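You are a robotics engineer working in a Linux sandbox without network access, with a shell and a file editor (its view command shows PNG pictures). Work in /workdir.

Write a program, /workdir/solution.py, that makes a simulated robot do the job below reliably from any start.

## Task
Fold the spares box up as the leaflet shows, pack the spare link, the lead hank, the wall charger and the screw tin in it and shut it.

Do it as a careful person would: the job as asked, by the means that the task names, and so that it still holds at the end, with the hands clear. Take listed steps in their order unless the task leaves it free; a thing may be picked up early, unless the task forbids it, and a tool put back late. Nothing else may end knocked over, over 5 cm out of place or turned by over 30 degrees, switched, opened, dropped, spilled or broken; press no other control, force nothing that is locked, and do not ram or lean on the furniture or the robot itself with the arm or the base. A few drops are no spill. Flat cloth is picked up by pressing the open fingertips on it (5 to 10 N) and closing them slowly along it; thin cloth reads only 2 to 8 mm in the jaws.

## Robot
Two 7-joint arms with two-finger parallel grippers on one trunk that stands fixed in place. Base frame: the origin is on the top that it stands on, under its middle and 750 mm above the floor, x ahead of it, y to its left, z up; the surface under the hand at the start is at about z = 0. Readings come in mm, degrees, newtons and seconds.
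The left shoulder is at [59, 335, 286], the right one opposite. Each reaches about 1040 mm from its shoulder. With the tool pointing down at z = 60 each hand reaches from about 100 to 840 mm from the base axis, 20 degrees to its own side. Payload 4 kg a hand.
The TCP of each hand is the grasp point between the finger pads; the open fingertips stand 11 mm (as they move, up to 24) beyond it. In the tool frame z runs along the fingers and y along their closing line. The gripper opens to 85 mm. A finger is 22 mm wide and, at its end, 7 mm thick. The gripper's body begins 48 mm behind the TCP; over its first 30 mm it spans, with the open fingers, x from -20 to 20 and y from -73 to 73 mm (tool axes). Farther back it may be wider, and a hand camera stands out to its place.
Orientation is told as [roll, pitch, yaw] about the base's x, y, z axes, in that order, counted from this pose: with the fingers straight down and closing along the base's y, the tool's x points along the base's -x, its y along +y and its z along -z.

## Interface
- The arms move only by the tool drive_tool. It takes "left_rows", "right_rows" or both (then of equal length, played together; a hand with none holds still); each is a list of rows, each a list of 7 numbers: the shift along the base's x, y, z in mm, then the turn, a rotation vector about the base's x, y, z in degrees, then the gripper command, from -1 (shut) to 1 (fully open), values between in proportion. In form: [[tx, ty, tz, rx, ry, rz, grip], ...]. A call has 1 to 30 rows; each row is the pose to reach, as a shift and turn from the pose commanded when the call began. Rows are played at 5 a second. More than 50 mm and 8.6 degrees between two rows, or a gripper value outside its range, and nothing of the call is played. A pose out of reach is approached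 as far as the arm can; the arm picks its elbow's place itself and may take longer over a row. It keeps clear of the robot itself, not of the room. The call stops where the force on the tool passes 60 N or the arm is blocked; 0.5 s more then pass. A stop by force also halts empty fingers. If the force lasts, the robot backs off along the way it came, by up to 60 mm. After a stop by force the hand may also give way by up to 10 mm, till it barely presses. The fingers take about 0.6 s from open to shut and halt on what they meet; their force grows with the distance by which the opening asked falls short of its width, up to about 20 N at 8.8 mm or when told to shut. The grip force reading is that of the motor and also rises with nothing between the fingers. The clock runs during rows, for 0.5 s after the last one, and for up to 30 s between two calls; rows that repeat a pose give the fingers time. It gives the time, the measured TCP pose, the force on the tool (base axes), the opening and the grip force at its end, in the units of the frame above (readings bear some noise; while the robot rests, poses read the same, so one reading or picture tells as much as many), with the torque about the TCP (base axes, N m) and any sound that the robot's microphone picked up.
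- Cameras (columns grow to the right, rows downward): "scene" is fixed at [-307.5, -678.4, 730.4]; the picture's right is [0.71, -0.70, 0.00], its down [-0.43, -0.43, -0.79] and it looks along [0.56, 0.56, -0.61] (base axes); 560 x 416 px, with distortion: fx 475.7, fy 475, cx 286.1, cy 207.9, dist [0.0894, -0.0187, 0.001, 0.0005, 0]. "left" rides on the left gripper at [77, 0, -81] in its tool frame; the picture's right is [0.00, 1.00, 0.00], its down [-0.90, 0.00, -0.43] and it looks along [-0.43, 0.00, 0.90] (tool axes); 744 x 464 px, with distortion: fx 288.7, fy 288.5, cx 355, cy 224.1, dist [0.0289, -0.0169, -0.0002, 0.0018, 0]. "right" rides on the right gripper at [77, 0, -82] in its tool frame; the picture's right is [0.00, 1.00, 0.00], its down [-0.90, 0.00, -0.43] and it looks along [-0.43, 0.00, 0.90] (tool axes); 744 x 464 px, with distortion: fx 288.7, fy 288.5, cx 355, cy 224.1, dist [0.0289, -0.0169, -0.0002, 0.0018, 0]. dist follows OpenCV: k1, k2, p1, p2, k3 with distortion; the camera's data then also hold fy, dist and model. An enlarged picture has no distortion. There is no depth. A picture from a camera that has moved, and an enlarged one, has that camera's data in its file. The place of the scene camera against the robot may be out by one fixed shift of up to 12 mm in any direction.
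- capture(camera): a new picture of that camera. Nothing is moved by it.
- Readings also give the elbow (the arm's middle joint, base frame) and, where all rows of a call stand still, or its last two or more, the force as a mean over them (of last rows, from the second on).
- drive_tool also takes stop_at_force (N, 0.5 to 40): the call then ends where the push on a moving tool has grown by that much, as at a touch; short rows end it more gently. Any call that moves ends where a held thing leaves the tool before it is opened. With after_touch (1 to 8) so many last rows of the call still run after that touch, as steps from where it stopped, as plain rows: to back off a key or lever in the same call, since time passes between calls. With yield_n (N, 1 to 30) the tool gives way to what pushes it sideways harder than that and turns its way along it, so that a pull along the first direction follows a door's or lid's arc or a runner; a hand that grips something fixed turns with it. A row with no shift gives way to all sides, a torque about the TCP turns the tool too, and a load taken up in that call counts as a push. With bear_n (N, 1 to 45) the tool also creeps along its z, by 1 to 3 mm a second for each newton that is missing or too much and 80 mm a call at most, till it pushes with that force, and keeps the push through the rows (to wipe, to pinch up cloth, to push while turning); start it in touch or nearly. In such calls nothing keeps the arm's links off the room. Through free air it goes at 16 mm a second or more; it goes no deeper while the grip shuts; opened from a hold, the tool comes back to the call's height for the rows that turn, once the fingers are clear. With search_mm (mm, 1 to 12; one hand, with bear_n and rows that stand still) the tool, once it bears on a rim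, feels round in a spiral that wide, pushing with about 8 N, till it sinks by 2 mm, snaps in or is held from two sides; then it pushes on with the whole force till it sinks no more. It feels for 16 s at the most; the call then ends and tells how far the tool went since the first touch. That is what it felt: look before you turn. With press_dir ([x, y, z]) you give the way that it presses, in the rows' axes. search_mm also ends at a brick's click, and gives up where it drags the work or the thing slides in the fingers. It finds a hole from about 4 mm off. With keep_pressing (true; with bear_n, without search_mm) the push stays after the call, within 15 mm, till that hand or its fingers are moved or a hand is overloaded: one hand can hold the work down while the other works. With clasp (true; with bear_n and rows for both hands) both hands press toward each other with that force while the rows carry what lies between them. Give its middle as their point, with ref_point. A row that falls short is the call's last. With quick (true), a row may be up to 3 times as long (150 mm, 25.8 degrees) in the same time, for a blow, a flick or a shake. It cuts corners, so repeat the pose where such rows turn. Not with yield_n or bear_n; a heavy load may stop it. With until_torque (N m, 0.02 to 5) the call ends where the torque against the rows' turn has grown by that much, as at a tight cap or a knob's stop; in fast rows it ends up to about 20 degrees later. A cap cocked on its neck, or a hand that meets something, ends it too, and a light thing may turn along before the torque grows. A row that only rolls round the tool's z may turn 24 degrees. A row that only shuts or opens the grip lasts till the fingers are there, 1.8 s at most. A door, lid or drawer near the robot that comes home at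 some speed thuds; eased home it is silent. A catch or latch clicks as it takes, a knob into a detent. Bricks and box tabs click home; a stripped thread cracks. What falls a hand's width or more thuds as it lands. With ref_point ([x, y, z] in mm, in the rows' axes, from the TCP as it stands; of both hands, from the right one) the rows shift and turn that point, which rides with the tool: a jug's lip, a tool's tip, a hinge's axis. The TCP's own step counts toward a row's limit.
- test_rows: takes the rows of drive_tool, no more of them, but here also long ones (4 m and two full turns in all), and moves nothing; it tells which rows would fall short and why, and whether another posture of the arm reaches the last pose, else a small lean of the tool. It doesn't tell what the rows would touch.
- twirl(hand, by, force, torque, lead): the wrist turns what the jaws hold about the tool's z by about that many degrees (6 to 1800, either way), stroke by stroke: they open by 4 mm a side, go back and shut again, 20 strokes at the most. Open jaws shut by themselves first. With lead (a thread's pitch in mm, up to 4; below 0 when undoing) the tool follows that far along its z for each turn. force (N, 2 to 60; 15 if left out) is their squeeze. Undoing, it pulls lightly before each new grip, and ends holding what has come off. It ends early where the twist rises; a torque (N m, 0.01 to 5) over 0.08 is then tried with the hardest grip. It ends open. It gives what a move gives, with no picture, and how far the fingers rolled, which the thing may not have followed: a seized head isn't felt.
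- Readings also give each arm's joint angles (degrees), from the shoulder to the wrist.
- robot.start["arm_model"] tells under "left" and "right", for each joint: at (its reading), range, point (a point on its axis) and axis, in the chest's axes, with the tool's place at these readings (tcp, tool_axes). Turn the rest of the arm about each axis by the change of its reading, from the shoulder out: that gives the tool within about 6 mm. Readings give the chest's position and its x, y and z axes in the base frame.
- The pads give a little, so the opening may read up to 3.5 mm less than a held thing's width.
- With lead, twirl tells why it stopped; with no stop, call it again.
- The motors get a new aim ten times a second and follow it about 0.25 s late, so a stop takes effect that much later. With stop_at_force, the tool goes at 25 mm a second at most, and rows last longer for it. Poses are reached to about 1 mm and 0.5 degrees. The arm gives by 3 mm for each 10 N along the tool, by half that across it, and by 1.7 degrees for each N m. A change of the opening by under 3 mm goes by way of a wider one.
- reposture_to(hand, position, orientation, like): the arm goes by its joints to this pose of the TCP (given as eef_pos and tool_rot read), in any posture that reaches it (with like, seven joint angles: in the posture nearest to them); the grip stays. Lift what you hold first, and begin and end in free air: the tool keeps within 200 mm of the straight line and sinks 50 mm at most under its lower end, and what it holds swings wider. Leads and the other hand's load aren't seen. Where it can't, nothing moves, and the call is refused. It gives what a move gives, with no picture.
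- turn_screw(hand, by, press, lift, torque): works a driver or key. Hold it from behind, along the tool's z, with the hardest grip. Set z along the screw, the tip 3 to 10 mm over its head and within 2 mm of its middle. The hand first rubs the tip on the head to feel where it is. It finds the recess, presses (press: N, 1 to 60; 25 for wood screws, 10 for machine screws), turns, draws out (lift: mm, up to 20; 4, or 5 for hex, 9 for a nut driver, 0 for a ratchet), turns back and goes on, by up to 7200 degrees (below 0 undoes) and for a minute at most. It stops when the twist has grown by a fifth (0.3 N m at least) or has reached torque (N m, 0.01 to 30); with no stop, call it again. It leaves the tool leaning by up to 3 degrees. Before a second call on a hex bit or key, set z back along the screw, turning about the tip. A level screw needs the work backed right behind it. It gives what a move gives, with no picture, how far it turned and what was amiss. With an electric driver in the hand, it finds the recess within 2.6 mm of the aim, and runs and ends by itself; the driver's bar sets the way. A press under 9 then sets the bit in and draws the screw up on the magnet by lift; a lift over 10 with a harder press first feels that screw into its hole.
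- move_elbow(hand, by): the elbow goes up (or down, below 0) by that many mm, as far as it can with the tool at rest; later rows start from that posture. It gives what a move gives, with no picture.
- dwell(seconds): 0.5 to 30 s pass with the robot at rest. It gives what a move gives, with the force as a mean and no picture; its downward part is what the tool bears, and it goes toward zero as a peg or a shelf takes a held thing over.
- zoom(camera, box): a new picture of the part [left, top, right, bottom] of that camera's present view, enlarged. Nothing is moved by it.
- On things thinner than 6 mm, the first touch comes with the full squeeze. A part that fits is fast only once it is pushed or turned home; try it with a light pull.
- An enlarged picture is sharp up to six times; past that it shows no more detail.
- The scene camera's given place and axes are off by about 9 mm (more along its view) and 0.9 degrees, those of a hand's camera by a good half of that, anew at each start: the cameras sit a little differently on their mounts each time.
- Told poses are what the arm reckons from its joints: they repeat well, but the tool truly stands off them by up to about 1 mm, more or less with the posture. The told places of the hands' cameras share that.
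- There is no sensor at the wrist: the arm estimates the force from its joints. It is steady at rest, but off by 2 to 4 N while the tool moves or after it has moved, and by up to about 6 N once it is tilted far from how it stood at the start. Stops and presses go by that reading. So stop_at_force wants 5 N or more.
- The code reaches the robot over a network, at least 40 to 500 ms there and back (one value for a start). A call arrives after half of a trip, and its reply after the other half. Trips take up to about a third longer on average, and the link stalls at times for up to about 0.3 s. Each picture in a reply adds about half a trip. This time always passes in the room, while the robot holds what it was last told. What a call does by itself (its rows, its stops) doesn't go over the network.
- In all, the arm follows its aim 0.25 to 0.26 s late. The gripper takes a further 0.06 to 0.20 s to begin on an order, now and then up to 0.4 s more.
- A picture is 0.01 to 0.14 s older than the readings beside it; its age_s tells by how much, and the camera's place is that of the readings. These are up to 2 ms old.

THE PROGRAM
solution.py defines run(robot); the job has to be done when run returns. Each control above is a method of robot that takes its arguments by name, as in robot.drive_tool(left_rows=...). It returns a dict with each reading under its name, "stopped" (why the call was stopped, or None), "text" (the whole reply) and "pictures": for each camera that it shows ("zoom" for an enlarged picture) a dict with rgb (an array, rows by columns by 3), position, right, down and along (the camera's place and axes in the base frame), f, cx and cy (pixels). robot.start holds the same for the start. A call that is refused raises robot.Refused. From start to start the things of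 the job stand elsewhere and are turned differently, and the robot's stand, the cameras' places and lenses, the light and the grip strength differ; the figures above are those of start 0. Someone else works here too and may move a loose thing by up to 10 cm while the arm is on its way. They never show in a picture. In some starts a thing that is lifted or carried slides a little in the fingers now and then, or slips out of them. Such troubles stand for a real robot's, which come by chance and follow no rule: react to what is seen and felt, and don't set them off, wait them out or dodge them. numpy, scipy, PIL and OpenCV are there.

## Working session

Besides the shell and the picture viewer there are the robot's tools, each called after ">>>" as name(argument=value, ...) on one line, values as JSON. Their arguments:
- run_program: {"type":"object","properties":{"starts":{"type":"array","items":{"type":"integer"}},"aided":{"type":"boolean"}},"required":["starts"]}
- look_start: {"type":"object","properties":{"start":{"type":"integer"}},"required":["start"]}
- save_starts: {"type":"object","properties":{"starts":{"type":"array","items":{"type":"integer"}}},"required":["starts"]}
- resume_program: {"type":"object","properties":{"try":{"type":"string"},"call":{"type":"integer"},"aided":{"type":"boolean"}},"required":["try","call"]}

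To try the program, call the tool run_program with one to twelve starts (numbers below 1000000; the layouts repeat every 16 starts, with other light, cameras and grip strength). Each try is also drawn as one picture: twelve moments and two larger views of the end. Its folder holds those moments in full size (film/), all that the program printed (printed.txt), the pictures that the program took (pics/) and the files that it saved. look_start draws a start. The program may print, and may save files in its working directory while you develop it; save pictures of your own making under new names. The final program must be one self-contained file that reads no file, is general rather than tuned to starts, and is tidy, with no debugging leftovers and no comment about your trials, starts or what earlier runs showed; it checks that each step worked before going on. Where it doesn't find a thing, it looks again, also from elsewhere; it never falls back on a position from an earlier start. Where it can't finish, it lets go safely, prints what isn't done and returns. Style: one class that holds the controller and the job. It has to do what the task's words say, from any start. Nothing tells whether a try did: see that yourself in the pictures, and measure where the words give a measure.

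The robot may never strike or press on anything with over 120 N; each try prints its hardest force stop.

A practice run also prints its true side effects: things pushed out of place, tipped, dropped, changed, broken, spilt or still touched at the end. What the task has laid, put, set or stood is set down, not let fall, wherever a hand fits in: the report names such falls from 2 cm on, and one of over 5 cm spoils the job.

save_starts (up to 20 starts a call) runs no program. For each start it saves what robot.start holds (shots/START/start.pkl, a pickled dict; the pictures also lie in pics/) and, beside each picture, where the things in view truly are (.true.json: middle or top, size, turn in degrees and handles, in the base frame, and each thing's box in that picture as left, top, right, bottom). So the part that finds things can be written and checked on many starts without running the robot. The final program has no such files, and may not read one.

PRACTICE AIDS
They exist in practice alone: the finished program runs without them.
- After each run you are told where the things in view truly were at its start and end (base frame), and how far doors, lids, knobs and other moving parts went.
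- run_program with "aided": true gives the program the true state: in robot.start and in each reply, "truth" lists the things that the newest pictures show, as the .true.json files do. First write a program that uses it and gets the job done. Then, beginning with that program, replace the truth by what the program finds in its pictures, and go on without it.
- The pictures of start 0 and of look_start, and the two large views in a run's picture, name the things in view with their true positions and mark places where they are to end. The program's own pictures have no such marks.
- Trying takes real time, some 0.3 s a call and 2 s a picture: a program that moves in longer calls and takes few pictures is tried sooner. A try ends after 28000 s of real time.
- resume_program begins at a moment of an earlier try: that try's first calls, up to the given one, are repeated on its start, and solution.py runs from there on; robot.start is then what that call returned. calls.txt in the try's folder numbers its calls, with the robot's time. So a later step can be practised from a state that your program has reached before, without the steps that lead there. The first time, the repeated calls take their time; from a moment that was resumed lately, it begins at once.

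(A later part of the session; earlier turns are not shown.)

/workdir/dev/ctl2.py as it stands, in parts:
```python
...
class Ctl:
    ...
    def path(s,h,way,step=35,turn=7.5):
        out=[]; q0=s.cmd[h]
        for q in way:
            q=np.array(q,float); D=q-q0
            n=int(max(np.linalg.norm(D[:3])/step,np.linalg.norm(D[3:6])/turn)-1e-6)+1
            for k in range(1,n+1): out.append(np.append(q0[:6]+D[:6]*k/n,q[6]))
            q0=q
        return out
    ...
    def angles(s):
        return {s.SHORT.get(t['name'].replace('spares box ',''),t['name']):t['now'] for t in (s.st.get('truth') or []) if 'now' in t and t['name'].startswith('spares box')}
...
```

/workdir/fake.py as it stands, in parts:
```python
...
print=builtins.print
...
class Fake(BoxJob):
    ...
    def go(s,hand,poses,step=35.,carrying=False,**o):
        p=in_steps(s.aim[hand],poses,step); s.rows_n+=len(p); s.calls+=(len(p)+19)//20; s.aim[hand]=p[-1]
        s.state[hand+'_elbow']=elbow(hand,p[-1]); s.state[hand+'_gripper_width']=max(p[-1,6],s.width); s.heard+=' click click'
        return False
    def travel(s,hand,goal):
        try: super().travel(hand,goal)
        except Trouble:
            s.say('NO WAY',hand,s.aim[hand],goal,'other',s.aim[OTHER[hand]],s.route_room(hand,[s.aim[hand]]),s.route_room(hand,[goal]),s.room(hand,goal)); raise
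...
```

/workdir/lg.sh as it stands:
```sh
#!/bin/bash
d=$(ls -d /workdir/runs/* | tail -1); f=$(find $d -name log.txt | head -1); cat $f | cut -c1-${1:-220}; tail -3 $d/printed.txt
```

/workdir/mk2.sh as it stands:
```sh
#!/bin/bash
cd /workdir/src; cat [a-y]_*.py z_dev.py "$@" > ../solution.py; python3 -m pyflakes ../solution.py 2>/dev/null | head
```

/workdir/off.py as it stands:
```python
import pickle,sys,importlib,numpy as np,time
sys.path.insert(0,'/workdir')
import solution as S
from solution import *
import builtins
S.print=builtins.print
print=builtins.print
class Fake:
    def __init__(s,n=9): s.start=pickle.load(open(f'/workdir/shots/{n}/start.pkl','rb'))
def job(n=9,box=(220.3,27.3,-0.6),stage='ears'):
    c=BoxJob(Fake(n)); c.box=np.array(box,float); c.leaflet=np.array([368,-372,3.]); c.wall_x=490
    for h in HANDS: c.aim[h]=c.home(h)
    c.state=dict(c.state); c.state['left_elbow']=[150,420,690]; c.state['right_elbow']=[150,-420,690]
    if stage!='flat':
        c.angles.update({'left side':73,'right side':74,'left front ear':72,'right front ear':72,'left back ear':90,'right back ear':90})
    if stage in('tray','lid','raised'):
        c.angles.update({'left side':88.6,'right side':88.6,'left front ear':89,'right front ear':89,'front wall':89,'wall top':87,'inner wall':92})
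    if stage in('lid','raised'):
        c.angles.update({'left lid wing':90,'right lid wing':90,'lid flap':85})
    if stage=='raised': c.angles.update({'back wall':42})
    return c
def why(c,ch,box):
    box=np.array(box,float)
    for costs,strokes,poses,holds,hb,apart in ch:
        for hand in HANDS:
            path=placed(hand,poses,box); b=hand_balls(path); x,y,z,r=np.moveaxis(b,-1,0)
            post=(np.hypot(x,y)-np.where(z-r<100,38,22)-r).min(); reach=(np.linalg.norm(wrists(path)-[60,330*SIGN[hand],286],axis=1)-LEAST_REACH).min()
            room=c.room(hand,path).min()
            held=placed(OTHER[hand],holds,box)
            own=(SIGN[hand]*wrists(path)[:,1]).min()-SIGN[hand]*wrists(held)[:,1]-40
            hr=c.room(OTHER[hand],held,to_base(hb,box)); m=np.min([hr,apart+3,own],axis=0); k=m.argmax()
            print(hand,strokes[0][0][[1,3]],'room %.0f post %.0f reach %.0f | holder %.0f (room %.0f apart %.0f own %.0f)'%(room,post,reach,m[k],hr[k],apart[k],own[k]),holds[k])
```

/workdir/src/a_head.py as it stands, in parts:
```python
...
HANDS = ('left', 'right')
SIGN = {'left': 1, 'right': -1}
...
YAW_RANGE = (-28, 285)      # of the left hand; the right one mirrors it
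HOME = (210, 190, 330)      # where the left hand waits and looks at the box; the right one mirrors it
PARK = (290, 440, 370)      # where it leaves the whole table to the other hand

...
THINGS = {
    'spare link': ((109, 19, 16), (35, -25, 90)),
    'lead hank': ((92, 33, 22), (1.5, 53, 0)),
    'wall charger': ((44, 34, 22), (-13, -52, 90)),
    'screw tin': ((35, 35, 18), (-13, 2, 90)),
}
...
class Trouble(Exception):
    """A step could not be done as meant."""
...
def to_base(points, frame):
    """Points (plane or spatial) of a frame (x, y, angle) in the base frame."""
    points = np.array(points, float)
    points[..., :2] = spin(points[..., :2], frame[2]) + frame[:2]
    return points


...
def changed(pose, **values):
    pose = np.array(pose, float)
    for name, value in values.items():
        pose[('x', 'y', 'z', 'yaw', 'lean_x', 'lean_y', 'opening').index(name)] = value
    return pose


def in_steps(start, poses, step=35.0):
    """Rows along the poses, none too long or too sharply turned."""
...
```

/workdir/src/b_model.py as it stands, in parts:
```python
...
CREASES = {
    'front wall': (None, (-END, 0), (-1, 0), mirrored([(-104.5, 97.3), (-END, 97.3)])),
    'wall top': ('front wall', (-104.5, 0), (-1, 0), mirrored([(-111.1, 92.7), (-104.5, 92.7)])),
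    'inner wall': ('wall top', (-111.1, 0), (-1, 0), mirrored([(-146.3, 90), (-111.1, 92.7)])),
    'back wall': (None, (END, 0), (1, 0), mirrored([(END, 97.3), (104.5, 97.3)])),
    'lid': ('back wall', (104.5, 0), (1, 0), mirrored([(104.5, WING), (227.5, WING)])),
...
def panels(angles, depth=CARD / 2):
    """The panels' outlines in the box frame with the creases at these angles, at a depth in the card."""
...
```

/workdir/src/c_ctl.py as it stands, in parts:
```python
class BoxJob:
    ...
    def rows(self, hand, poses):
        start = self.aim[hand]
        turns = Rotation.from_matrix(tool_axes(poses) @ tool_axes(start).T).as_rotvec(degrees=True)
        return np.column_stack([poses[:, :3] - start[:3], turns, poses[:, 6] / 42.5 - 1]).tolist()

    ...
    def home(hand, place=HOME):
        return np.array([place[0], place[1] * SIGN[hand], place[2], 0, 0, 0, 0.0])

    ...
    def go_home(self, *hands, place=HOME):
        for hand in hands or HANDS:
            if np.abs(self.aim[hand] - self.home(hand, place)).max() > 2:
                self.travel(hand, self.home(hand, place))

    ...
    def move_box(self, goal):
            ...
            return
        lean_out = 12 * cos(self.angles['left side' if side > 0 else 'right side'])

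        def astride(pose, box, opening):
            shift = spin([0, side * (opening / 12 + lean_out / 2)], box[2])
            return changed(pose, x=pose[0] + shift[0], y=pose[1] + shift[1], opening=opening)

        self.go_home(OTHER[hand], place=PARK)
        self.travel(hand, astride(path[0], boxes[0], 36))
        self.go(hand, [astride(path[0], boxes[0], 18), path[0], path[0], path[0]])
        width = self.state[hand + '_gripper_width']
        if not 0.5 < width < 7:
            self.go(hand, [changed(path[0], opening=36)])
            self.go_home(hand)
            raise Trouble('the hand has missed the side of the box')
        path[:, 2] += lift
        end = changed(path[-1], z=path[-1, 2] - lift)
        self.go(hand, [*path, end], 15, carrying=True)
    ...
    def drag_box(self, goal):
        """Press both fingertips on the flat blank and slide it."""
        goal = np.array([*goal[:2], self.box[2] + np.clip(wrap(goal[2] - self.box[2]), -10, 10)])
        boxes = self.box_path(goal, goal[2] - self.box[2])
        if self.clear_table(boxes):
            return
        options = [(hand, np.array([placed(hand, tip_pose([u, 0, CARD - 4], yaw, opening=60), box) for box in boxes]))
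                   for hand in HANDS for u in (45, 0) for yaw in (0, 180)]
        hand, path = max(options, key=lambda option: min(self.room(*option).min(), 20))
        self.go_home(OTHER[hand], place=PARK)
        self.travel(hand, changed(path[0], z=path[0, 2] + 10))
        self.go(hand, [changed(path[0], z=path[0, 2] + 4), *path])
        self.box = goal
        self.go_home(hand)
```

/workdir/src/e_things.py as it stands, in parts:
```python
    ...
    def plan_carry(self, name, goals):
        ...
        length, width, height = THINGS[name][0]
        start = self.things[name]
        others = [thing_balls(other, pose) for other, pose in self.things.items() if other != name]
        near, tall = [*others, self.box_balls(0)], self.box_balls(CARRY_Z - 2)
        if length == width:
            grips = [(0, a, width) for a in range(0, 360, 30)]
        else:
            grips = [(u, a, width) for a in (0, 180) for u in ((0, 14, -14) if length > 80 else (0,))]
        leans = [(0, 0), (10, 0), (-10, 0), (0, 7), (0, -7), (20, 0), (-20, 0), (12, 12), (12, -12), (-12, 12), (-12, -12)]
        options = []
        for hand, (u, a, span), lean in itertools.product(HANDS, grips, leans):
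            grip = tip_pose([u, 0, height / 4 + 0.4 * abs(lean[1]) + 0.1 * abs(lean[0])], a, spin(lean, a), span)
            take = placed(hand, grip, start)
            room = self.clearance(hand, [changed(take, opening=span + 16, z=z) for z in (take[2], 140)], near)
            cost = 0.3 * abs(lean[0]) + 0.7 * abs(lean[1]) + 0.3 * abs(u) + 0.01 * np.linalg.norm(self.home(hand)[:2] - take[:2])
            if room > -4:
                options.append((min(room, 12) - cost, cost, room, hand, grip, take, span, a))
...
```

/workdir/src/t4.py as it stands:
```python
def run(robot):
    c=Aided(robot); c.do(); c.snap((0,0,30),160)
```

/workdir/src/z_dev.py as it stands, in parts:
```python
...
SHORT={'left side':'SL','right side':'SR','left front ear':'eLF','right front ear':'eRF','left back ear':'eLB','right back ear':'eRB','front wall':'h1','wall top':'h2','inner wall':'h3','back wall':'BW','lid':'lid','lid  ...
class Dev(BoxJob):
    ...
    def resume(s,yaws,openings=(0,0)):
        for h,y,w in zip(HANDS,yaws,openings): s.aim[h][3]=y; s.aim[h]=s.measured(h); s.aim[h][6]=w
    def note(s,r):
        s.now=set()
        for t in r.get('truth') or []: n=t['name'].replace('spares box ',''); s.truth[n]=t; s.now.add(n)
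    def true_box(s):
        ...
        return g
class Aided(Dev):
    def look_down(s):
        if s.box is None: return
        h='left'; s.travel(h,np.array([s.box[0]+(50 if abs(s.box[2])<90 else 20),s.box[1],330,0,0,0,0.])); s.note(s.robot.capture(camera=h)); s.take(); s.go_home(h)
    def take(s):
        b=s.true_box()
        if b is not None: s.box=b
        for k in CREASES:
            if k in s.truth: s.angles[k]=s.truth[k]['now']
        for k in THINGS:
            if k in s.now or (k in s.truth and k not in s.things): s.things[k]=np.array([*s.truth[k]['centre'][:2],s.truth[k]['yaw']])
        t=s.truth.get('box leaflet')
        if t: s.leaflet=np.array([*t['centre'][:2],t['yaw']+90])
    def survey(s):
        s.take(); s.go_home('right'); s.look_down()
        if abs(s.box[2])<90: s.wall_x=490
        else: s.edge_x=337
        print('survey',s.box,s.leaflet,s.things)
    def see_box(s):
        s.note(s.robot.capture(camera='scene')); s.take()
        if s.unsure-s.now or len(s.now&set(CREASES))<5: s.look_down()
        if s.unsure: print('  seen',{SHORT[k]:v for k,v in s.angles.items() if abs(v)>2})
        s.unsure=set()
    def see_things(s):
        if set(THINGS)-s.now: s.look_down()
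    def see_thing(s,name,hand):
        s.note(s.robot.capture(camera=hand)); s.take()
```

```bash
cd /workdir; python3 - <<'E'
p='src/a_head.py'; s=open(p).read()
s=s.replace("HOME = (210, 190, 330)      #","HOME = (210, 190, 330, 0, 12, 0, 0)     #").replace("PARK = (290, 440, 370)      #","PARK = (290, 440, 370, 0, 0, 0, 0)      #")
open(p,'w').write(s)
p='src/c_ctl.py'; s=open(p).read()
s=s.replace("        return np.array([place[0], place[1] * SIGN[hand], place[2], 0, 0, 0, 0.0])","        return np.array(place, float) * [1, SIGN[hand], 1, SIGN[hand], 1, SIGN[hand], 1]")
s=s.replace("""        self.travel(hand, astride(path[0], boxes[0], 36))
""","""        self.travel(hand, changed(astride(path[0], boxes[0], 36), z=path[0, 2] + 100))
        self.check_box(hand)
        self.go(hand, [astride(path[0], boxes[0], 36)])
""")
s=s.replace("""        self.travel(hand, changed(path[0], z=path[0, 2] + 10))
        self.go(hand, [changed(path[0], z=path[0, 2] + 4), *path])""","""        self.travel(hand, changed(path[0], z=path[0, 2] + 100))
        self.check_box(hand)
        self.go(hand, [*[changed(path[0], z=path[0, 2] + dz) for dz in (20, 10, 4)], *path])""")
open(p,'w').write(s)
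p='src/e_things.py'; s=open(p).read()
s=s.replace("leans = [(0, 0), (10, 0), (-10, 0), (0, 7), (0, -7), (20, 0), (-20, 0), (12, 12), (12, -12), (-12, 12), (-12, -12)]",
"leans = [*[(a, 0) for a in (0, 10, -10, 20, -20, 26, -26, 32, -32)], (0, 7), (0, -7), *itertools.product((12, -12), (12, -12))]")
open(p,'w').write(s)
p='src/z_dev.py'; s=open(p).read()
s=s[:s.index('class Aided')]+'''import pickle
class Aided(Dev):
    nshot=0
    def mount_cam(s,hand):
        st=s.robot.start; p=st['pictures'][hand]
        R=lambda r: Rotation.from_euler('xyz',r[hand+'_tool_rot'],degrees=True).as_matrix()
        M=R(s.state)@R(st).T
        return np.array(s.state[hand+'_eef_pos'])+M@(np.array(p['position'])-st[hand+'_eef_pos']), np.array([M@p[k] for k in ('right','down','along')]), p
    def shot(s,kind,hand,points=None):
        if points is None: r=s.robot.capture(camera=hand); pic=r['pictures'][hand]
        else:
            pos,ax,p=s.mount_cam(hand); d=(points-pos)@ax.T; uv=d[:,:2]/np.maximum(d[:,2:],20)*p['f']+[p['cx'],p['cy']]
            lo=np.maximum(uv.min(0)-20,0); hi=np.minimum(uv.max(0)+20,[744,464])
            r=s.robot.zoom(camera=hand,box=[int(v) for v in (*lo,*hi)]); pic=r['pictures']['zoom']
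        s.note(r); s.take(); pic=dict(pic); pic['rgb']=cv2.imencode('.png',pic['rgb'])[1]
        st={k:v for k,v in s.state.items() if k not in('pictures','truth')}
        pickle.dump(dict(kind=kind,hand=hand,pic=pic,state=st,aim=dict(s.aim),truth=dict(s.truth),now=set(s.now),box=s.box,angles=dict(s.angles),things=dict(s.things),leaflet=s.leaflet,unsure=set(s.unsure),call=s.calls),open('shot_%03d.pkl'%s.nshot,'wb')); s.nshot+=1
    def take(s):
        b=s.true_box()
        if b is not None: s.box=b
        for k in CREASES:
            if k in s.truth: s.angles[k]=s.truth[k]['now']
        for k in THINGS:
            if k in s.now or (k in s.truth and k not in s.things): s.things[k]=np.array([*s.truth[k]['centre'][:2],s.truth[k]['yaw']])
        t=s.truth.get('box leaflet')
        if t: s.leaflet=np.array([*t['centre'][:2],t['yaw']+90])
    def corners(s): return to_base(np.vstack(panels(s.angles)),s.box)
    def rest(s,h): s.go(h,[s.aim[h]])
    def survey(s):
        s.take()
        for h in HANDS:
            if s.aim[h][2]<330: s.go(h,[changed(s.aim[h],z=330)])
        s.go_home(); s.rest('left')
        for h in HANDS: s.shot('home',h)
        if abs(s.box[2])<90: s.wall_x=490
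        else: s.edge_x=337
        for h in HANDS:
            s.shot('flat',h,s.corners())
            for place in ((230,110,310,180,0,0,0),(230,60,310,270,0,0,0)):
                s.go(h,[s.home(h,place)]*2,45); s.shot('cal',h)
            s.go(h,[s.home(h)],45)
        print('survey',s.box,s.leaflet,s.things)
    def see_box(s):
        s.go_home()
        if s.unsure or s.state is not getattr(s,'seen',None):
            s.rest('left')
            for h in HANDS: s.shot('box',h,s.corners())
            s.seen=s.state
        if s.unsure: print('  seen',{SHORT[k]:v for k,v in s.angles.items() if abs(v)>2})
        s.unsure=set()
    def check_box(s,h):
        b=s.box; s.shot('check',h)
        if np.abs(s.box-b).max()>5: raise Trouble('the box has moved')
        s.box=b
    def see_things(s):
        if s.state is not getattr(s,'seen2',None):
            for h in HANDS: s.shot('things',h)
            s.seen2=s.state
    def see_thing(s,name,hand):
        s.rest(hand); s.shot('thing '+name,hand)
'''
open(p,'w').write(s)
E
./mk2.sh t4.py; export OMP_NUM_THREADS=1; (python3 fake.py 0 1 2 > /tmp/a.txt &  python3 fake.py 12 5 13 > /tmp/b.txt; wait); cat /tmp/a.txt /tmp/b.txt
```

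```text
0 ok calls 211 rows 1911 cpu 18 [155.  28.   0.] ['drag', 'move', 'move', 'link', 'hank', 'charger', 'tin']
1 ok calls 225 rows 1975 cpu 18 [185.  75.   0.] ['move', 'move', 'move', 'link', 'hank', 'charger', 'tin', 'move']
2 ok calls 222 rows 2024 cpu 22 [175.  28.   0.] ['drag', 'move', 'move', 'link', 'hank', 'charger', 'tin', 'move']
12 TROUBLE the left hand has no free way calls 186 rows 1654 cpu 18 [155.  28.   0.] ['hank', 'move', 'move', 'link', 'hank', 'charger']
5 ok calls 226 rows 1989 cpu 18 [155.  28.   0.] ['hank', 'move', 'move', 'link', 'hank', 'charger', 'tin']
13 ok calls 237 rows 2050 cpu 19 [155.  28.   0.] ['link', 'hank', 'move', 'move', 'link', 'hank', 'charger', 'tin']
```

>>> run_program(starts=[0,2], aided=true)

```text
start 0: the program crashed; ended at 194 s after 91 calls; force stops 2, the hardest at 73 N; side effects: none; picture: runs/058_start0/film.png
truly, at the start (base frame, mm): spares box middle [169.0, -8.0, 2.0], turned -86.0 degrees; spare link middle [83.0, 185.0, 8.0], turned 21.0 degrees; spares box inside top [171.0, -8.0, 3.0], turned -86.0 degrees; lead hank middle [213.0, 215.0, 11.0], turned -23.0 degrees; wall charger middle [30.0, -215.0, 11.0], turned -66.0 degrees; box leaflet middle [352.0, -424.0, 133.0], turned -91.0 degrees; spares box right lid wing middle [344.0, -103.0, 2.0], turned to 0.0 degrees (shut 90.0, open 0.0); spares box left lid wing middle [331.0, 109.0, 2.0], turned to 0.0 degrees (shut 90.0, open 0.0); spares box right back ear middle [261.0, -118.0, 2.0], turned to 0.0 degrees (shut 90.0, open 0.0); spares box lid flap middle [411.0, 7.0, 2.0], turned to 0.0 degrees (shut 90.0, open 0.0); spares box lid middle [335.0, 3.0, 2.0], turned to -0.0 degrees (shut 90.0, open 0.0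); spares box left back ear middle [246.0, 113.0, 2.0], turned to 0.0 degrees (shut 90.0, open 0.0); spares box right side middle [176.0, -123.0, 2.0], turned to 0.0 degrees (shut 90.0, open 0.0); spares box back wall middle [255.0, -2.0, 2.0], turned to -0.0 degrees (shut 90.0, open 0.0); spares box left side middle [162.0, 107.0, 2.0], turned to 0.0 degrees (shut 90.0, open 0.0); spares box right front ear middle [90.0, -129.0, 2.0], turned to 0.0 degrees (shut 90.0, open 0.0)
truly, at the end (base frame, mm): spares box middle [212.0, 13.0, 2.0], turned -87.0 degrees; spare link middle [83.0, 185.0, 8.0], turned 21.0 degrees; spares box inside top [214.0, 13.0, 3.0], turned -87.0 degrees; lead hank middle [213.0, 215.0, 11.0], turned -23.0 degrees; wall charger middle [30.0, -215.0, 11.0], turned -66.0 degrees; screw tin middle [110.0, -235.0, 9.0], turned -73.0 degrees; spares box left side middle [208.0, 112.0, 21.0], turned to 81.8 degrees (shut 90.0, open 0.0); spares box left back ear middle [288.0, 128.0, 18.0], turned to -35.8 degrees (shut 90.0, open 0.0); spares box left front ear middle [125.0, 122.0, 18.0], turned to -35.8 degrees (shut 90.0, open 0.0); spares box right side middle [217.0, -103.0, 2.0], turned to 0.4 degrees (shut 90.0, open 0.0); spares box right front ear middle [131.0, -106.0, 2.0], turned to -0.0 degrees (shut 90.0, open 0.0); spares box right back ear middle [302.0, -99.0, 2.0], turned to 0.4 degrees (shut 90.0, open 0.0); box leaflet middle [352.0, -424.0, 133.0], turned -91.0 degrees; spares box left lid wing middle [376.0, 126.0, 2.0], turned to 0.2 degrees (shut 90.0, open 0.0); spares box back wall middle [298.0, 16.0, 2.0], turned to 0.1 degrees (shut 90.0, open 0.0); spares box front wall middle [126.0, 9.0, 2.0], turned to 0.1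 degrees (shut 90.0, open 0.0)
truly, parts that move: spares box right lid wing turns from 90 (shut) to 0 (open) degrees: 0 at the start, 0 to 0.1 on the way, 0.1 at the end; spares box left lid wing turns from 90 (shut) to 0 (open) degrees: 0 at the start, 0 to 0.2 on the way, 0.2 at the end; spares box right back ear turns from 90 (shut) to 0 (open) degrees: 0 at the start, 0 to 0.4 on the way, 0.4 at the end; spares box lid flap turns from 90 (shut) to 0 (open) degrees: 0 at the start, 0 to 0 on the way, 0 at the end; spares box lid turns from 90 (shut) to 0 (open) degrees: -0 at the start, -0.1 to -0 on the way, -0.1 at the end; spares box left back ear turns from 90 (shut) to 0 (open) degrees: 0 at the start, -50.3 to 0.3 on the way, -35.8 at the end; spares box right side turns from 90 (shut) to 0 (open) degrees: 0 at the start, 0 to 0.4 on the way, 0.4 at the end; spares box back wall turns from 90 (shut) to 0 (open) degrees: -0 at the start, -0 to 0.4 on the way, 0.1 at the end
Traceback (most recent call last):
  File "solution.py", line 1039, in run
    c=Aided(robot); c.do(); c.snap((0,0,30),160)
                    ~~~~^^
  File "solution.py", line 916, in do
    self.fold_tray()
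    ~~~~~~~~~~~~~~^^
  File "solution.py", line 880, in fold_tray
    self.fold(f'{name} side', 76, lambda attempt: self.side_work(sides[name], attempt), wanted)
    ~~~~~~~~~^^^^^^^^^^^^^^^^^^^^^^^^^^^^^^^^^^^^^^^^^^^^^^^^^^^^^^^^^^^^^^^^^^^^^^^^^^^^^^^^^^
  File "solution.py", line 872, in fold
    self.until(f'fold the {name}', done, act)
    ~~~~~~~~~~^^^^^^^^^^^^^^^^^^^^^^^^^^^^^^^
  File "solution.py", line 968, in until
    print('==',what,'call',s.calls); return super().until(what,*a)
                                            ~~~~~~~~~~~~~^^^^^^^^^
  File "solution.py", line 846, in until
    raise Trouble(f'could not {what}')
<run_path>.Trouble: could not fold the right side

start 2: the program crashed; ended at 17 s after 12 calls; force stops 0; side effects: none; picture: runs/058_start2/film.png
truly, at the start (base frame, mm): spares box middle [161.0, -3.0, 2.0], turned 91.0 degrees; spare link middle [208.0, -195.0, 8.0], turned 178.0 degrees; spares box inside top [159.0, -3.0, 3.0], turned 91.0 degrees; lead hank middle [42.0, -208.0, 11.0], turned 150.0 degrees; wall charger middle [270.0, 207.0, 11.0], turned 126.0 degrees; screw tin middle [88.0, 246.0, 9.0], turned 84.0 degrees; spares box right front ear middle [246.0, 113.0, 2.0], turned to 0.0 degrees (shut 90.0, open 0.0); spares box left front ear middle [249.0, -117.0, 2.0], turned to 0.0 degrees (shut 90.0, open 0.0); spares box inner wall middle [291.0, -1.0, 2.0], turned to 0.0 degrees (shut 90.0, open 0.0); spares box wall top middle [269.0, -2.0, 2.0], turned to -0.0 degrees (shut 90.0, open 0.0); spares box right side middle [159.0, 113.0, 2.0], turned to 0.0 degrees (shut 90.0, open 0.0); spares box front wall middle [247.0, -2.0, 2.0], turned to -0.0 degrees (shut 90.0, open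 0.0); spares box left side middle [162.0, -119.0, 2.0], turned to 0.0 degrees (shut 90.0, open 0.0)
truly, at the end (base frame, mm): spares box middle [161.0, -3.0, 2.0], turned 91.0 degrees; spare link middle [208.0, -195.0, 8.0], turned 178.0 degrees; spares box inside top [159.0, -3.0, 3.0], turned 91.0 degrees; lead hank middle [42.0, -208.0, 11.0], turned 150.0 degrees; wall charger middle [270.0, 207.0, 11.0], turned 126.0 degrees; screw tin middle [88.0, 246.0, 9.0], turned 84.0 degrees; spares box right front ear middle [246.0, 113.0, 2.0], turned to 0.0 degrees (shut 90.0, open 0.0); spares box right side middle [159.0, 113.0, 2.0], turned to 0.0 degrees (shut 90.0, open 0.0); spares box front wall middle [247.0, -2.0, 2.0], turned to -0.0 degrees (shut 90.0, open 0.0); spares box wall top middle [269.0, -2.0, 2.0], turned to -0.0 degrees (shut 90.0, open 0.0); spares box inner wall middle [291.0, -1.0, 2.0], turned to 0.0 degrees (shut 90.0, open 0.0); spares box left front ear middle [249.0, -117.0, 2.0], turned to 0.0 degrees (shut 90.0, open 0.0); spares box left side middle [162.0, -119.0, 2.0], turned to 0.0 degrees (shut 90.0, open 0.0); spares box right back ear middle [75.0, 111.0, 2.0], turned to 0.0 degrees (shut 90.0, open 0.0); spares box back wall middle [75.0, -4.0, 2.0], turned to -0.0 degrees (shut 90.0, open 0.0); spares box left back ear middle [77.0, -119.0, 2.0], turned to 0.0 degrees (shut 90.0, open 0.0)
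truly, parts that move: spares box right front ear turns from 90 (shut) to 0 (open) degrees: 0 at the start, 0 to 0 on the way, 0 at the end; spares box left front ear turns from 90 (shut) to 0 (open) degrees: 0 at the start, 0 to 0 on the way, 0 at the end; spares box inner wall turns from 90 (shut) to 0 (open) degrees: 0 at the start, 0 to 0 on the way, 0 at the end; spares box wall top turns from 90 (shut) to 0 (open) degrees: -0 at the start, -0 to -0 on the way, -0 at the end; spares box right side turns from 90 (shut) to 0 (open) degrees: 0 at the start, 0 to 0 on the way, 0 at the end; spares box front wall turns from 90 (shut) to 0 (open) degrees: -0 at the start, -0 to -0 on the way, -0 at the end; spares box left side turns from 90 (shut) to 0 (open) degrees: 0 at the start, 0 to 0 on the way, 0 at the end; spares box right back ear turns from 90 (shut) to 0 (open) degrees: 0 at the start, 0 to 0 on the way, 0 at the end
Traceback (most recent call last):
  File "solution.py", line 1039, in run
    c=Aided(robot); c.do(); c.snap((0,0,30),160)
                    ~~~~^^
  File "solution.py", line 915, in do
    self.survey()
    ~~~~~~~~~~~^^
  File "solution.py", line 1017, in survey
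    s.go(h,[s.home(h,place)]*2,45); s.shot('cal',h)
    ~~~~^^^^^^^^^^^^^^^^^^^^^^^^^^
  File "solution.py", line 947, in go
    try: return super().go(hand,poses,step,carrying,**o)
                ~~~~~~~~~~^^^^^^^^^^^^^^^^^^^^^^^^^^^^^^
  File "solution.py", line 303, in go
    raise Trouble(f'the {hand} arm cannot reach its pose')
<run_path>.Trouble: the left arm cannot reach its pose
```

```bash
cd /workdir; ls runs | tail -3
```

```text
057_start9
058_start0
058_start2
```

```bash
cd /workdir; cut -c1-200 runs/058_start0/log.txt; echo; cat runs/058_start2/log.txt; cat runs/058_start2/calls.txt; ls -l --time-style=full-iso runs/058_start*/shot_00[01].pkl runs/058_start*/log.txt
```

```text
   2 r p(200,-257,330) e(-0,-0,-0) F(1,1,-1) w85 g0   >>  box[168.9  -8.    3.7]
survey [169.   -7.9   3.6] [ 352. -424.   -1.] {'spare link': array([ 83., 185.,  21.]), 'lead hank': array([213., 215., -23.]), 'wall charger': array([  30., -215.,  -66.]), 'screw tin': array([ 110.
== fold the left side call 22
  move box [168.9  -8.    3.6] -> [222.  28.   0.]
  64 l p(44,0,118) e(-1,0,0) F(-0,1,2) w60 g0   >> 
  69 l p(99,28,22) e(-1,-2,4) F(-4,-1,8) w61 g2   >>  box[211.6  11.2   2.6]
  cast left start [ 45.  112.1  30.4   0.    0.    4.8  60. ] hold [  0.  -50.   27.1 180.    0.    0.    0. ] box [211.6  11.8   2.6] cpu 1.1
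  84 r p(0,-50,127) e(0,-0,-0) F(0,-0,-0) w0 g16   >> 
  88 r p(0,-50,26) e(0,-0,13) F(-3,-4,36) w0 g10   >> 
  91 l p(46,113,31) e(1,1,1) F(-1,1,-1) w60 g0   >> 
  95 l p(46,102,20) e(1,10,0) F(4,17,5) w64 g8   >> 
  97 l p(45,93,45) e(0,8,1) F(3,13,4) w63 g7   >> SL=41
 100 l p(45,119,26) e(0,0,0) F(-0,1,0) w46 g0   >> SL=18
 102 l p(44,78,53) e(-1,2,-1) F(1,6,-1) w47 g2   >> SL=84
 105 l p(45,52,31) e(-0,9,5) F(0,15,19) w55 g12   >> SL=154 eLB=-50 eLF=-50
 108 l p(45,90,79) e(0,0,0) F(0,1,1) w46 g0   >> SL=82 eLB=-36 eLF=-36
  seen {'SL': 81.8, 'eLF': -35.8, 'eLB': -35.8}
== fold the right side call 51
  cast right start [  20.  -112.1   30.4    0.     0.    -4.8   60. ] hold [23.3 56.6 26.  45.   8.  16.   0. ] box [211.8  11.8   2.4] cpu 0.8
 124 l p(23,56,126) e(-0,-0,0) F(0,1,3) w0 g16   >> 
 128 l p(23,57,28) e(-1,0,16) F(-6,5,51) w0 g10   >> 
 131 r p(20,-112,31) e(-0,-0,0) F(-0,-2,-1) w60 g0   >> 
 132 r p(20,-112,26) e(0,0,0) F(-0,-2,-1) w60 g0   >> 
While trying to fold the right side: the right arm cannot reach its pose.
 134 r p(21,-111,35) e(0,0,0) F(-1,-1,-2) w60 g0   >> 
 135 l p(23,57,28) e(0,-0,-8) F(-2,3,27) w0 g10   >> 
  seen {'SL': 81.8, 'eLF': -35.8, 'eLB': -35.8}
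  cast right start [  20.  -112.1   30.4    0.     0.    -4.8   60. ] hold [23.3 56.6 26.  45.   8.  16.   0. ] box [212.2  11.8   2.4] cpu 0.7
 147 l p(24,56,110) e(0,-0,-16) F(0,1,1) w0 g16   >> 
 150 l p(24,56,29) e(0,0,0) F(-1,2,8) w0 g10 stopped in row 7 (left hand): the force on the tool passed its limit a  >> 
While trying to fold the right side: stopped in row 7 (left hand): the force on the tool passed its limit at 72 N (the readings are from after the stop); the commanded pose is now the measured one.
 151 l p(24,56,36) e(0,-1,-1) F(0,1,-0) w0 g16   >> 
  seen {'SL': 81.8, 'eLF': -35.8, 'eLB': -35.8}
  cast right start [  20.  -112.1   30.4    0.     0.    -4.8   60. ] hold [23.3 56.6 26.  45.   8.  16.   0. ] box [212.2  12.2   2.4] cpu 0.8
 160 l p(23,56,125) e(-0,-1,-1) F(-0,2,1) w0 g16   >> 
 164 l p(24,57,28) e(0,-0,16) F(-3,6,52) w0 g10   >> 
 167 r p(20,-112,31) e(0,-0,1) F(-1,-1,-1) w60 g0   >> 
 168 r p(20,-112,27) e(0,0,0) F(-1,-1,-1) w60 g0   >> 
While trying to fold the right side: the right arm cannot reach its pose.
 169 r p(20,-112,34) e(-0,-0,-0) F(-0,-1,-1) w60 g0   >> 
 171 l p(24,56,28) e(0,-0,-8) F(-1,5,30) w0 g10   >> 
  seen {'SL': 81.8, 'eLF': -35.8, 'eLB': -35.8}
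  cast right start [  20.  -112.1   30.4    0.     0.    -4.8   60. ] hold [23.3 56.6 26.  45.   8.  16.   0. ] box [212.2  12.2   2.4] cpu 0.7
 183 l p(23,56,109) e(-0,-0,-17) F(-1,2,1) w0 g16   >> 
 186 l p(22,57,29) e(0,0,0) F(-1,2,6) w0 g10 stopped in row 7 (left hand): the force on the tool passed its limit a  >>  box[212.3  12.8   2.4]
While trying to fold the right side: stopped in row 7 (left hand): the force on the tool passed its limit at 73 N (the readings are from after the stop); the commanded pose is now the measured one.
 188 l p(21,57,39) e(-0,0,2) F(1,2,0) w0 g16   >> 
  seen {'SL': 81.8, 'eLF': -35.8, 'eLB': -35.8}

   1 l p(-246,-218,330) e(0,-0,0) F(1,1,-2) w85 g0   >>  box[ 160.9   -2.7 -179.4]
1 0.8 s drive_tool
2 1.9 s drive_tool
3 4.0 s drive_tool
4 6.5 s drive_tool
5 7.4 s drive_tool
6 7.6 s capture
7 7.8 s capture
8 8.1 s zoom
9 12.9 s drive_tool
10 14.8 s drive_tool
11 15.0 s capture
12 16.6 s drive_tool
-rw-r--r-- 1 agent agent   3716 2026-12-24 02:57:06.661477439 +0000 runs/058_start0/log.txt
-rw-r--r-- 1 agent agent 460838 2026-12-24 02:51:40.472628761 +0000 runs/058_start0/shot_000.pkl
-rw-r--r-- 1 agent agent 388397 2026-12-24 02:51:42.472465901 +0000 runs/058_start0/shot_001.pkl
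-rw-r--r-- 1 agent agent     83 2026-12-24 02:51:31.356581201 +0000 runs/058_start2/log.txt
-rw-r--r-- 1 agent agent 453611 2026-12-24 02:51:42.133365359 +0000 runs/058_start2/shot_000.pkl
-rw-r--r-- 1 agent agent 420697 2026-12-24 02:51:44.071012205 +0000 runs/058_start2/shot_001.pkl
```

View /workdir/runs/058_start0/film.png

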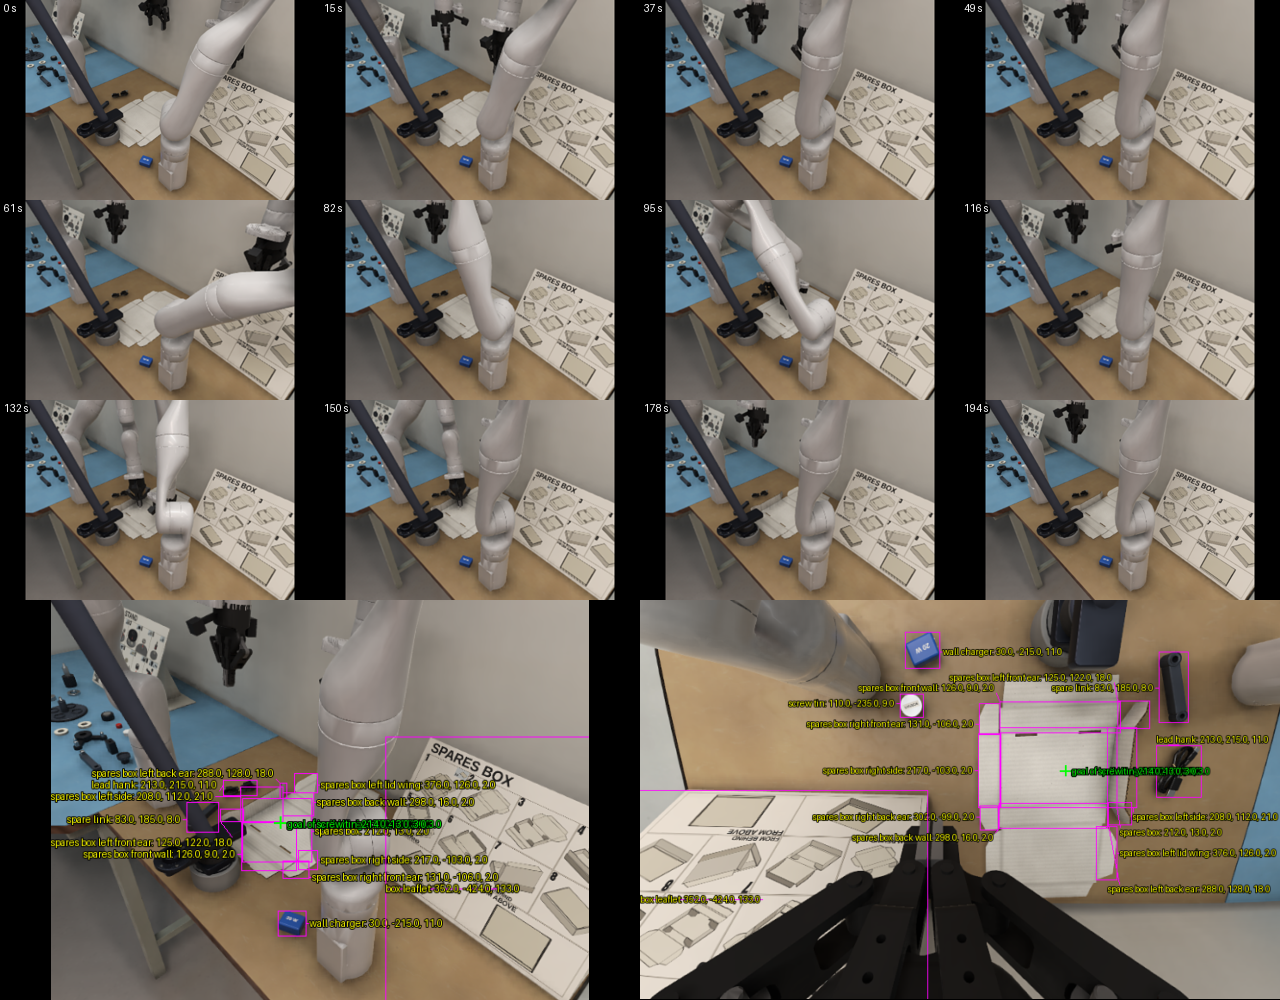

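```bash
cd /workdir; sed -n 50,64p runs/058_start0/calls.txt; python3 - <<'E'
import pickle
s=pickle.load(open('shots/2/start.pkl','rb'))
for h in ('left','right'):
    print(h,s[h+'_eef_pos'],s[h+'_tool_rot'],s[h+'_joint angles'])
    m=s['arm_model'][h]
    print(m if not isinstance(m,dict) else {k:v for k,v in m.items()})
import glob
for f in sorted(glob.glob('runs/058_start*/shot_00*.pkl')):
    d=pickle.load(open(f,'rb')); h=d['hand']; print(f[5:],d['kind'],h,d['aim'][h],d['state'][h+'_joint angles'],d['state'][h+'_elbow'])
E
cat > src/t5.py <<'E'
def run(robot):
    c=Aided(robot); c.resume((180,0))
    r=robot.test_rows(left_rows=c.rows('left',in_steps(c.aim['left'],[c.home('left',(230,60,310,270,0,0,0))],45))); print(r['text'])
    try: c.go('left',[c.home('left',(230,60,310,270,0,0,0))],45)
    except Trouble as e: print(c.state['text'])
    c.go('left',[changed(c.aim['left'],z=330)]); print(c.state['text'])
E
./mk2.sh t5.py
```

```text
50 119.8 s zoom
51 120.5 s zoom
52 124.3 s drive_tool
53 124.8 s capture
54 127.5 s drive_tool
55 130.8 s drive_tool
56 132.3 s drive_tool
57 133.5 s drive_tool
58 134.6 s drive_tool
59 137.4 s drive_tool
60 140.6 s drive_tool
61 141.8 s drive_tool
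62 142.3 s zoom
63 143.0 s zoom
64 146.9 s drive_tool
left [404.9, 218.2, 324.0] [0.0, 0.0, 0.0] [-28.2, 14.7, -58.1, 93.7, 12.7, 78.6, 148.4]
{'at': [-28.19, 14.67, -58.05, 93.75, 12.66, 78.64, 148.44], 'range': [[-175.0, 175.0], [-126.0, 126.0], [-175.0, 175.0], [2.0, 145.0], [-175.0, 175.0], [-117.0, 117.0], [-175.0, 175.0]], 'point': [[60.0, 330.0, -128.3], [57.5, 334.7, 0.0], [101.4, 365.5, 203.6], [145.4, 385.3, 408.4], [316.5, 272.9, 368.8], [404.9, 218.5, 347.9], [404.8, 218.3, 180.4]], 'axis': [[0.0, 0.0, -1.0], [-0.4724, 0.8814, 0.0], [0.2233, 0.1197, 0.9674], [0.4735, 0.8541, -0.215], [0.8356, -0.5128, -0.197], [0.5231, 0.8523, -0.0001], [0.0, -0.0001, -1.0]], 'slides': [False, False, False, False, False, False, False], 'tcp': [404.8, 218.3, 38.4], 'tool_axes': [[-1.0, -0.0004, 0.0], [-0.0004, 1.0, -0.0001], [0.0, -0.0001, -1.0]]}
right [494.5, -225.7, 284.8] [0.0, 0.0, 0.0] [-21.9, 30.4, -57.3, 84.6, 25.7, 79.0, 143.3]
{'at': [-21.93, 30.43, -57.34, 84.58, 25.73, 78.96, 143.26], 'range': [[-175.0, 175.0], [-126.0, 126.0], [-175.0, 175.0], [2.0, 145.0], [-175.0, 175.0], [-117.0, 117.0], [-175.0, 175.0]], 'point': [[60.0, -330.0, -128.3], [58.0, -335.0, 0.0], [154.4, -380.7, 181.4], [250.3, -415.6, 365.6], [411.3, -288.4, 328.5], [494.6, -226.1, 308.3], [494.6, -225.9, 140.9]], 'axis': [[0.0, 0.0, 1.0], [0.3735, 0.9276, 0.0], [-0.4698, 0.1891, -0.8623], [-0.4718, 0.7717, 0.4264], [-0.7871, -0.5866, 0.1907], [-0.5975, 0.8019, 0.0002], [-0.0005, -0.0007, 1.0]], 'slides': [False, False, False, False, False, False, False], 'tcp': [494.6, -225.8, -1.2], 'tool_axes': [[-1.0, 0.0008, -0.0005], [0.0008, 1.0, 0.0007], [0.0005, 0.0007, -1.0]]}
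058_start0/shot_000.pkl home left [210. 190. 330.   0.  12.   0.   0.] [-18.7, -8.7, -43.4, 108.7, -10.5, 88.7, 157.6] [-7.0, 314.9, 700.9]
058_start0/shot_001.pkl home right [ 210. -190.  330.    0.   12.    0.    0.] [-69.5, 15.2, -116.7, 108.6, 4.7, 86.4, 130.4] [82.9, -433.2, 692.9]
058_start0/shot_002.pkl flat left [210. 190. 330.   0.  12.   0.   0.] [-18.7, -8.7, -43.4, 108.7, -10.5, 88.7, 157.6] [-7.0, 314.9, 700.9]
058_start0/shot_003.pkl cal left [230. 110. 310. 180.   0.   0.   0.] [-61.5, -41.5, -60.2, 108.0, -35.3, 94.8, 5.5] [-82.0, 84.7, 597.1]
058_start0/shot_004.pkl cal left [230.  60. 310. 270.   0.   0.   0.] [-61.5, -41.2, -68.5, 102.1, -37.6, 94.5, -94.3] [-83.0, 87.0, 598.1]
058_start0/shot_005.pkl flat right [ 210. -190.  330.    0.   12.    0.    0.] [-69.5, 15.2, -116.7, 108.6, 4.7, 86.4, 130.4] [82.9, -433.2, 692.9]
058_start0/shot_006.pkl cal right [ 230. -110.  310. -180.    0.    0.    0.] [-85.5, 3.0, -135.8, 108.2, 2.2, 74.0, -51.0] [45.0, -349.1, 705.8]
058_start0/shot_007.pkl cal right [ 230.  -60.  310. -270.    0.    0.    0.] [-84.3, -4.2, -135.2, 102.7, -3.0, 74.2, -139.9] [40.0, -297.1, 705.0]
058_start0/shot_008.pkl box left [210. 190. 330.   0.  12.   0.   0.] [-10.8, -7.4, -37.3, 108.7, -9.7, 88.4, 155.5] [2.0, 326.1, 703.0]
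058_start0/shot_009.pkl box right [ 210. -190.  330.    0.   12.    0.    0.] [-69.1, 15.1, -116.0, 108.5, 4.5, 86.3, 130.6] [84.0, -433.1, 694.1]
058_start2/shot_000.pkl home left [210. 190. 330.   0.  12.   0.   0.] [-35.9, -12.1, -54.4, 108.7, -13.4, 90.1, 164.5] [-20.1, 282.0, 696.1]
058_start2/shot_001.pkl home right [ 210. -190.  330.    0.   12.    0.    0.] [-37.5, -12.7, -55.5, 108.7, -13.6, 90.2, 165.0] [-21.9, -277.0, 695.0]
058_start2/shot_002.pkl flat left [210. 190. 330.   0.  12.   0.   0.] [-35.9, -12.1, -54.4, 108.7, -13.4, 90.1, 164.5] [-20.1, 282.0, 696.1]
058_start2/shot_003.pkl cal left [230. 110. 310. 180.   0.   0.   0.] [-79.0, -60.8, -45.2, 108.1, -43.3, 115.7, 30.6] [-18.2, -31.0, 487.2]
```

>>> resume_program(try="058_start2", call=11, aided=true)

```text
start 2: the program crashed; ended at 18 s after 3 calls; force stops 0; side effects: none; picture: runs/059_start2/film.png
truly, at the start (base frame, mm): spares box middle [161.0, -3.0, 2.0], turned 91.0 degrees; spare link middle [208.0, -195.0, 8.0], turned 178.0 degrees; spares box inside top [159.0, -3.0, 3.0], turned 91.0 degrees; lead hank middle [42.0, -208.0, 11.0], turned 150.0 degrees; wall charger middle [270.0, 207.0, 11.0], turned 126.0 degrees; screw tin middle [88.0, 246.0, 9.0], turned 84.0 degrees; spares box right front ear middle [246.0, 113.0, 2.0], turned to 0.0 degrees (shut 90.0, open 0.0); spares box left front ear middle [249.0, -117.0, 2.0], turned to 0.0 degrees (shut 90.0, open 0.0); spares box inner wall middle [291.0, -1.0, 2.0], turned to 0.0 degrees (shut 90.0, open 0.0); spares box wall top middle [269.0, -2.0, 2.0], turned to -0.0 degrees (shut 90.0, open 0.0); spares box right side middle [159.0, 113.0, 2.0], turned to 0.0 degrees (shut 90.0, open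 0.0); spares box front wall middle [247.0, -2.0, 2.0], turned to -0.0 degrees (shut 90.0, open 0.0); spares box left side middle [162.0, -119.0, 2.0], turned to 0.0 degrees (shut 90.0, open 0.0)
truly, at the end (base frame, mm): spares box middle [161.0, -3.0, 2.0], turned 91.0 degrees; spare link middle [208.0, -195.0, 8.0], turned 178.0 degrees; spares box inside top [159.0, -3.0, 3.0], turned 91.0 degrees; lead hank middle [42.0, -208.0, 11.0], turned 150.0 degrees; wall charger middle [270.0, 207.0, 11.0], turned 126.0 degrees; screw tin middle [88.0, 246.0, 9.0], turned 84.0 degrees; spares box right front ear middle [246.0, 113.0, 2.0], turned to 0.0 degrees (shut 90.0, open 0.0); spares box right side middle [159.0, 113.0, 2.0], turned to 0.0 degrees (shut 90.0, open 0.0); spares box front wall middle [247.0, -2.0, 2.0], turned to -0.0 degrees (shut 90.0, open 0.0); spares box wall top middle [269.0, -2.0, 2.0], turned to -0.0 degrees (shut 90.0, open 0.0); spares box inner wall middle [291.0, -1.0, 2.0], turned to 0.0 degrees (shut 90.0, open 0.0); spares box left front ear middle [249.0, -117.0, 2.0], turned to 0.0 degrees (shut 90.0, open 0.0); spares box left side middle [162.0, -119.0, 2.0], turned to 0.0 degrees (shut 90.0, open 0.0); spares box right back ear middle [75.0, 111.0, 2.0], turned to 0.0 degrees (shut 90.0, open 0.0); spares box back wall middle [75.0, -4.0, 2.0], turned to -0.0 degrees (shut 90.0, open 0.0); spares box left back ear middle [77.0, -119.0, 2.0], turned to 0.0 degrees (shut 90.0, open 0.0)
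truly, parts that move: spares box right front ear turns from 90 (shut) to 0 (open) degrees: 0 at the start, 0 to 0 on the way, 0 at the end; spares box left front ear turns from 90 (shut) to 0 (open) degrees: 0 at the start, 0 to 0 on the way, 0 at the end; spares box inner wall turns from 90 (shut) to 0 (open) degrees: 0 at the start, 0 to 0 on the way, 0 at the end; spares box wall top turns from 90 (shut) to 0 (open) degrees: -0 at the start, -0 to -0 on the way, -0 at the end; spares box right side turns from 90 (shut) to 0 (open) degrees: 0 at the start, 0 to 0 on the way, 0 at the end; spares box front wall turns from 90 (shut) to 0 (open) degrees: -0 at the start, -0 to -0 on the way, -0 at the end; spares box left side turns from 90 (shut) to 0 (open) degrees: 0 at the start, 0 to 0 on the way, 0 at the end; spares box right back ear turns from 90 (shut) to 0 (open) degrees: 0 at the start, 0 to 0 on the way, 0 at the end
Traceback (most recent call last):
  File "solution.py", line 1043, in run
    c.go('left',[changed(c.aim['left'],z=330)]); print(c.state['text'])
    ~~~~^^^^^^^^^^^^^^^^^^^^^^^^^^^^^^^^^^^^^^^
  File "solution.py", line 947, in go
    try: return super().go(hand,poses,step,carrying,**o)
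                ~~~~~~~~~~^^^^^^^^^^^^^^^^^^^^^^^^^^^^^^
  File "solution.py", line 303, in go
    raise Trouble(f'the {hand} arm cannot reach its pose')
<run_path>.Trouble: the left arm cannot reach its pose
```

```bash
cd /workdir; ./lg.sh 600
```

```text
left hand would fall short: row 5, 6, 7, 8, 9, 10, 11, 12, 13 (row 5: the arm would meet the robot's body; short by 4.0 mm and 8.0 degrees; another posture of the arm reaches the last pose)
  17 l p(230,95,310) e(0,0,0) F(-2,1,0) w0 g30   >>  box[ 160.8   -2.8 -179.3]
time: 17.0
left_eef_pos: [229.9, 95.2, 310.1]
left_tool_rot: [-0.1, 0.1, -153.3]
left_wrist_force: [-1.8, 1.0, 0.1]
left_wrist_torque: [-0.26, -0.34, -0.14]
left_gripper_width: 0.0
left_grip_force: 29.7
left_joint angles: [-78.9, -62.2, -45.3, 106.5, -45.1, 117.5, 2.0]
left_elbow: [-19.1, -35.9, 478.1]
left hand out of reach, approached as far as the arm can: row 5 (row 5: the arm would meet the robot's body; short by 4.0 mm and 8.0 degrees)
right_eef_pos: [210.0, -190.3, 329.7]
right_tool_rot: [-0.1, 11.8, 0.0]
right_wrist_force: [-0.1, 1.2, 0.9]
right_wrist_torque: [-0.14, -0.08, -0.15]
right_gripper_width: 0.0
right_grip_force: 27.2
right_joint angles: [-37.5, -12.7, -55.5, 108.7, -13.6, 90.2, 165.0]
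right_elbow: [-22.0, -277.1, 695.1]
left joints allow a turn about the tool's z of: [0.0, -170.0]
chest position: [-0.1, -0.0, 286.0]
chest axes: [[1.0, 0.0, 0.0], [0.0, 1.0, 0.0], [0.0, 0.0, 1.0]]
head pan, tilt: [-3.3, 68.8]
  File "solution.py", line 303, in go
    raise Trouble(f'the {hand} arm cannot reach its pose')
<run_path>.Trouble: the left arm cannot reach its pose
```

```bash
cd /workdir; cat > src/t5.py <<'E'
def run(robot):
    c=Aided(robot); c.resume((47,2),(0,60))
    print(c.state['text'])
    r=robot.test_rows(right_rows=[[0,0,-z,0,0,0,0.4] for z in (3,6,10)]); print(r['text'])
E
./mk2.sh t5.py
```

```text
(no output)
```

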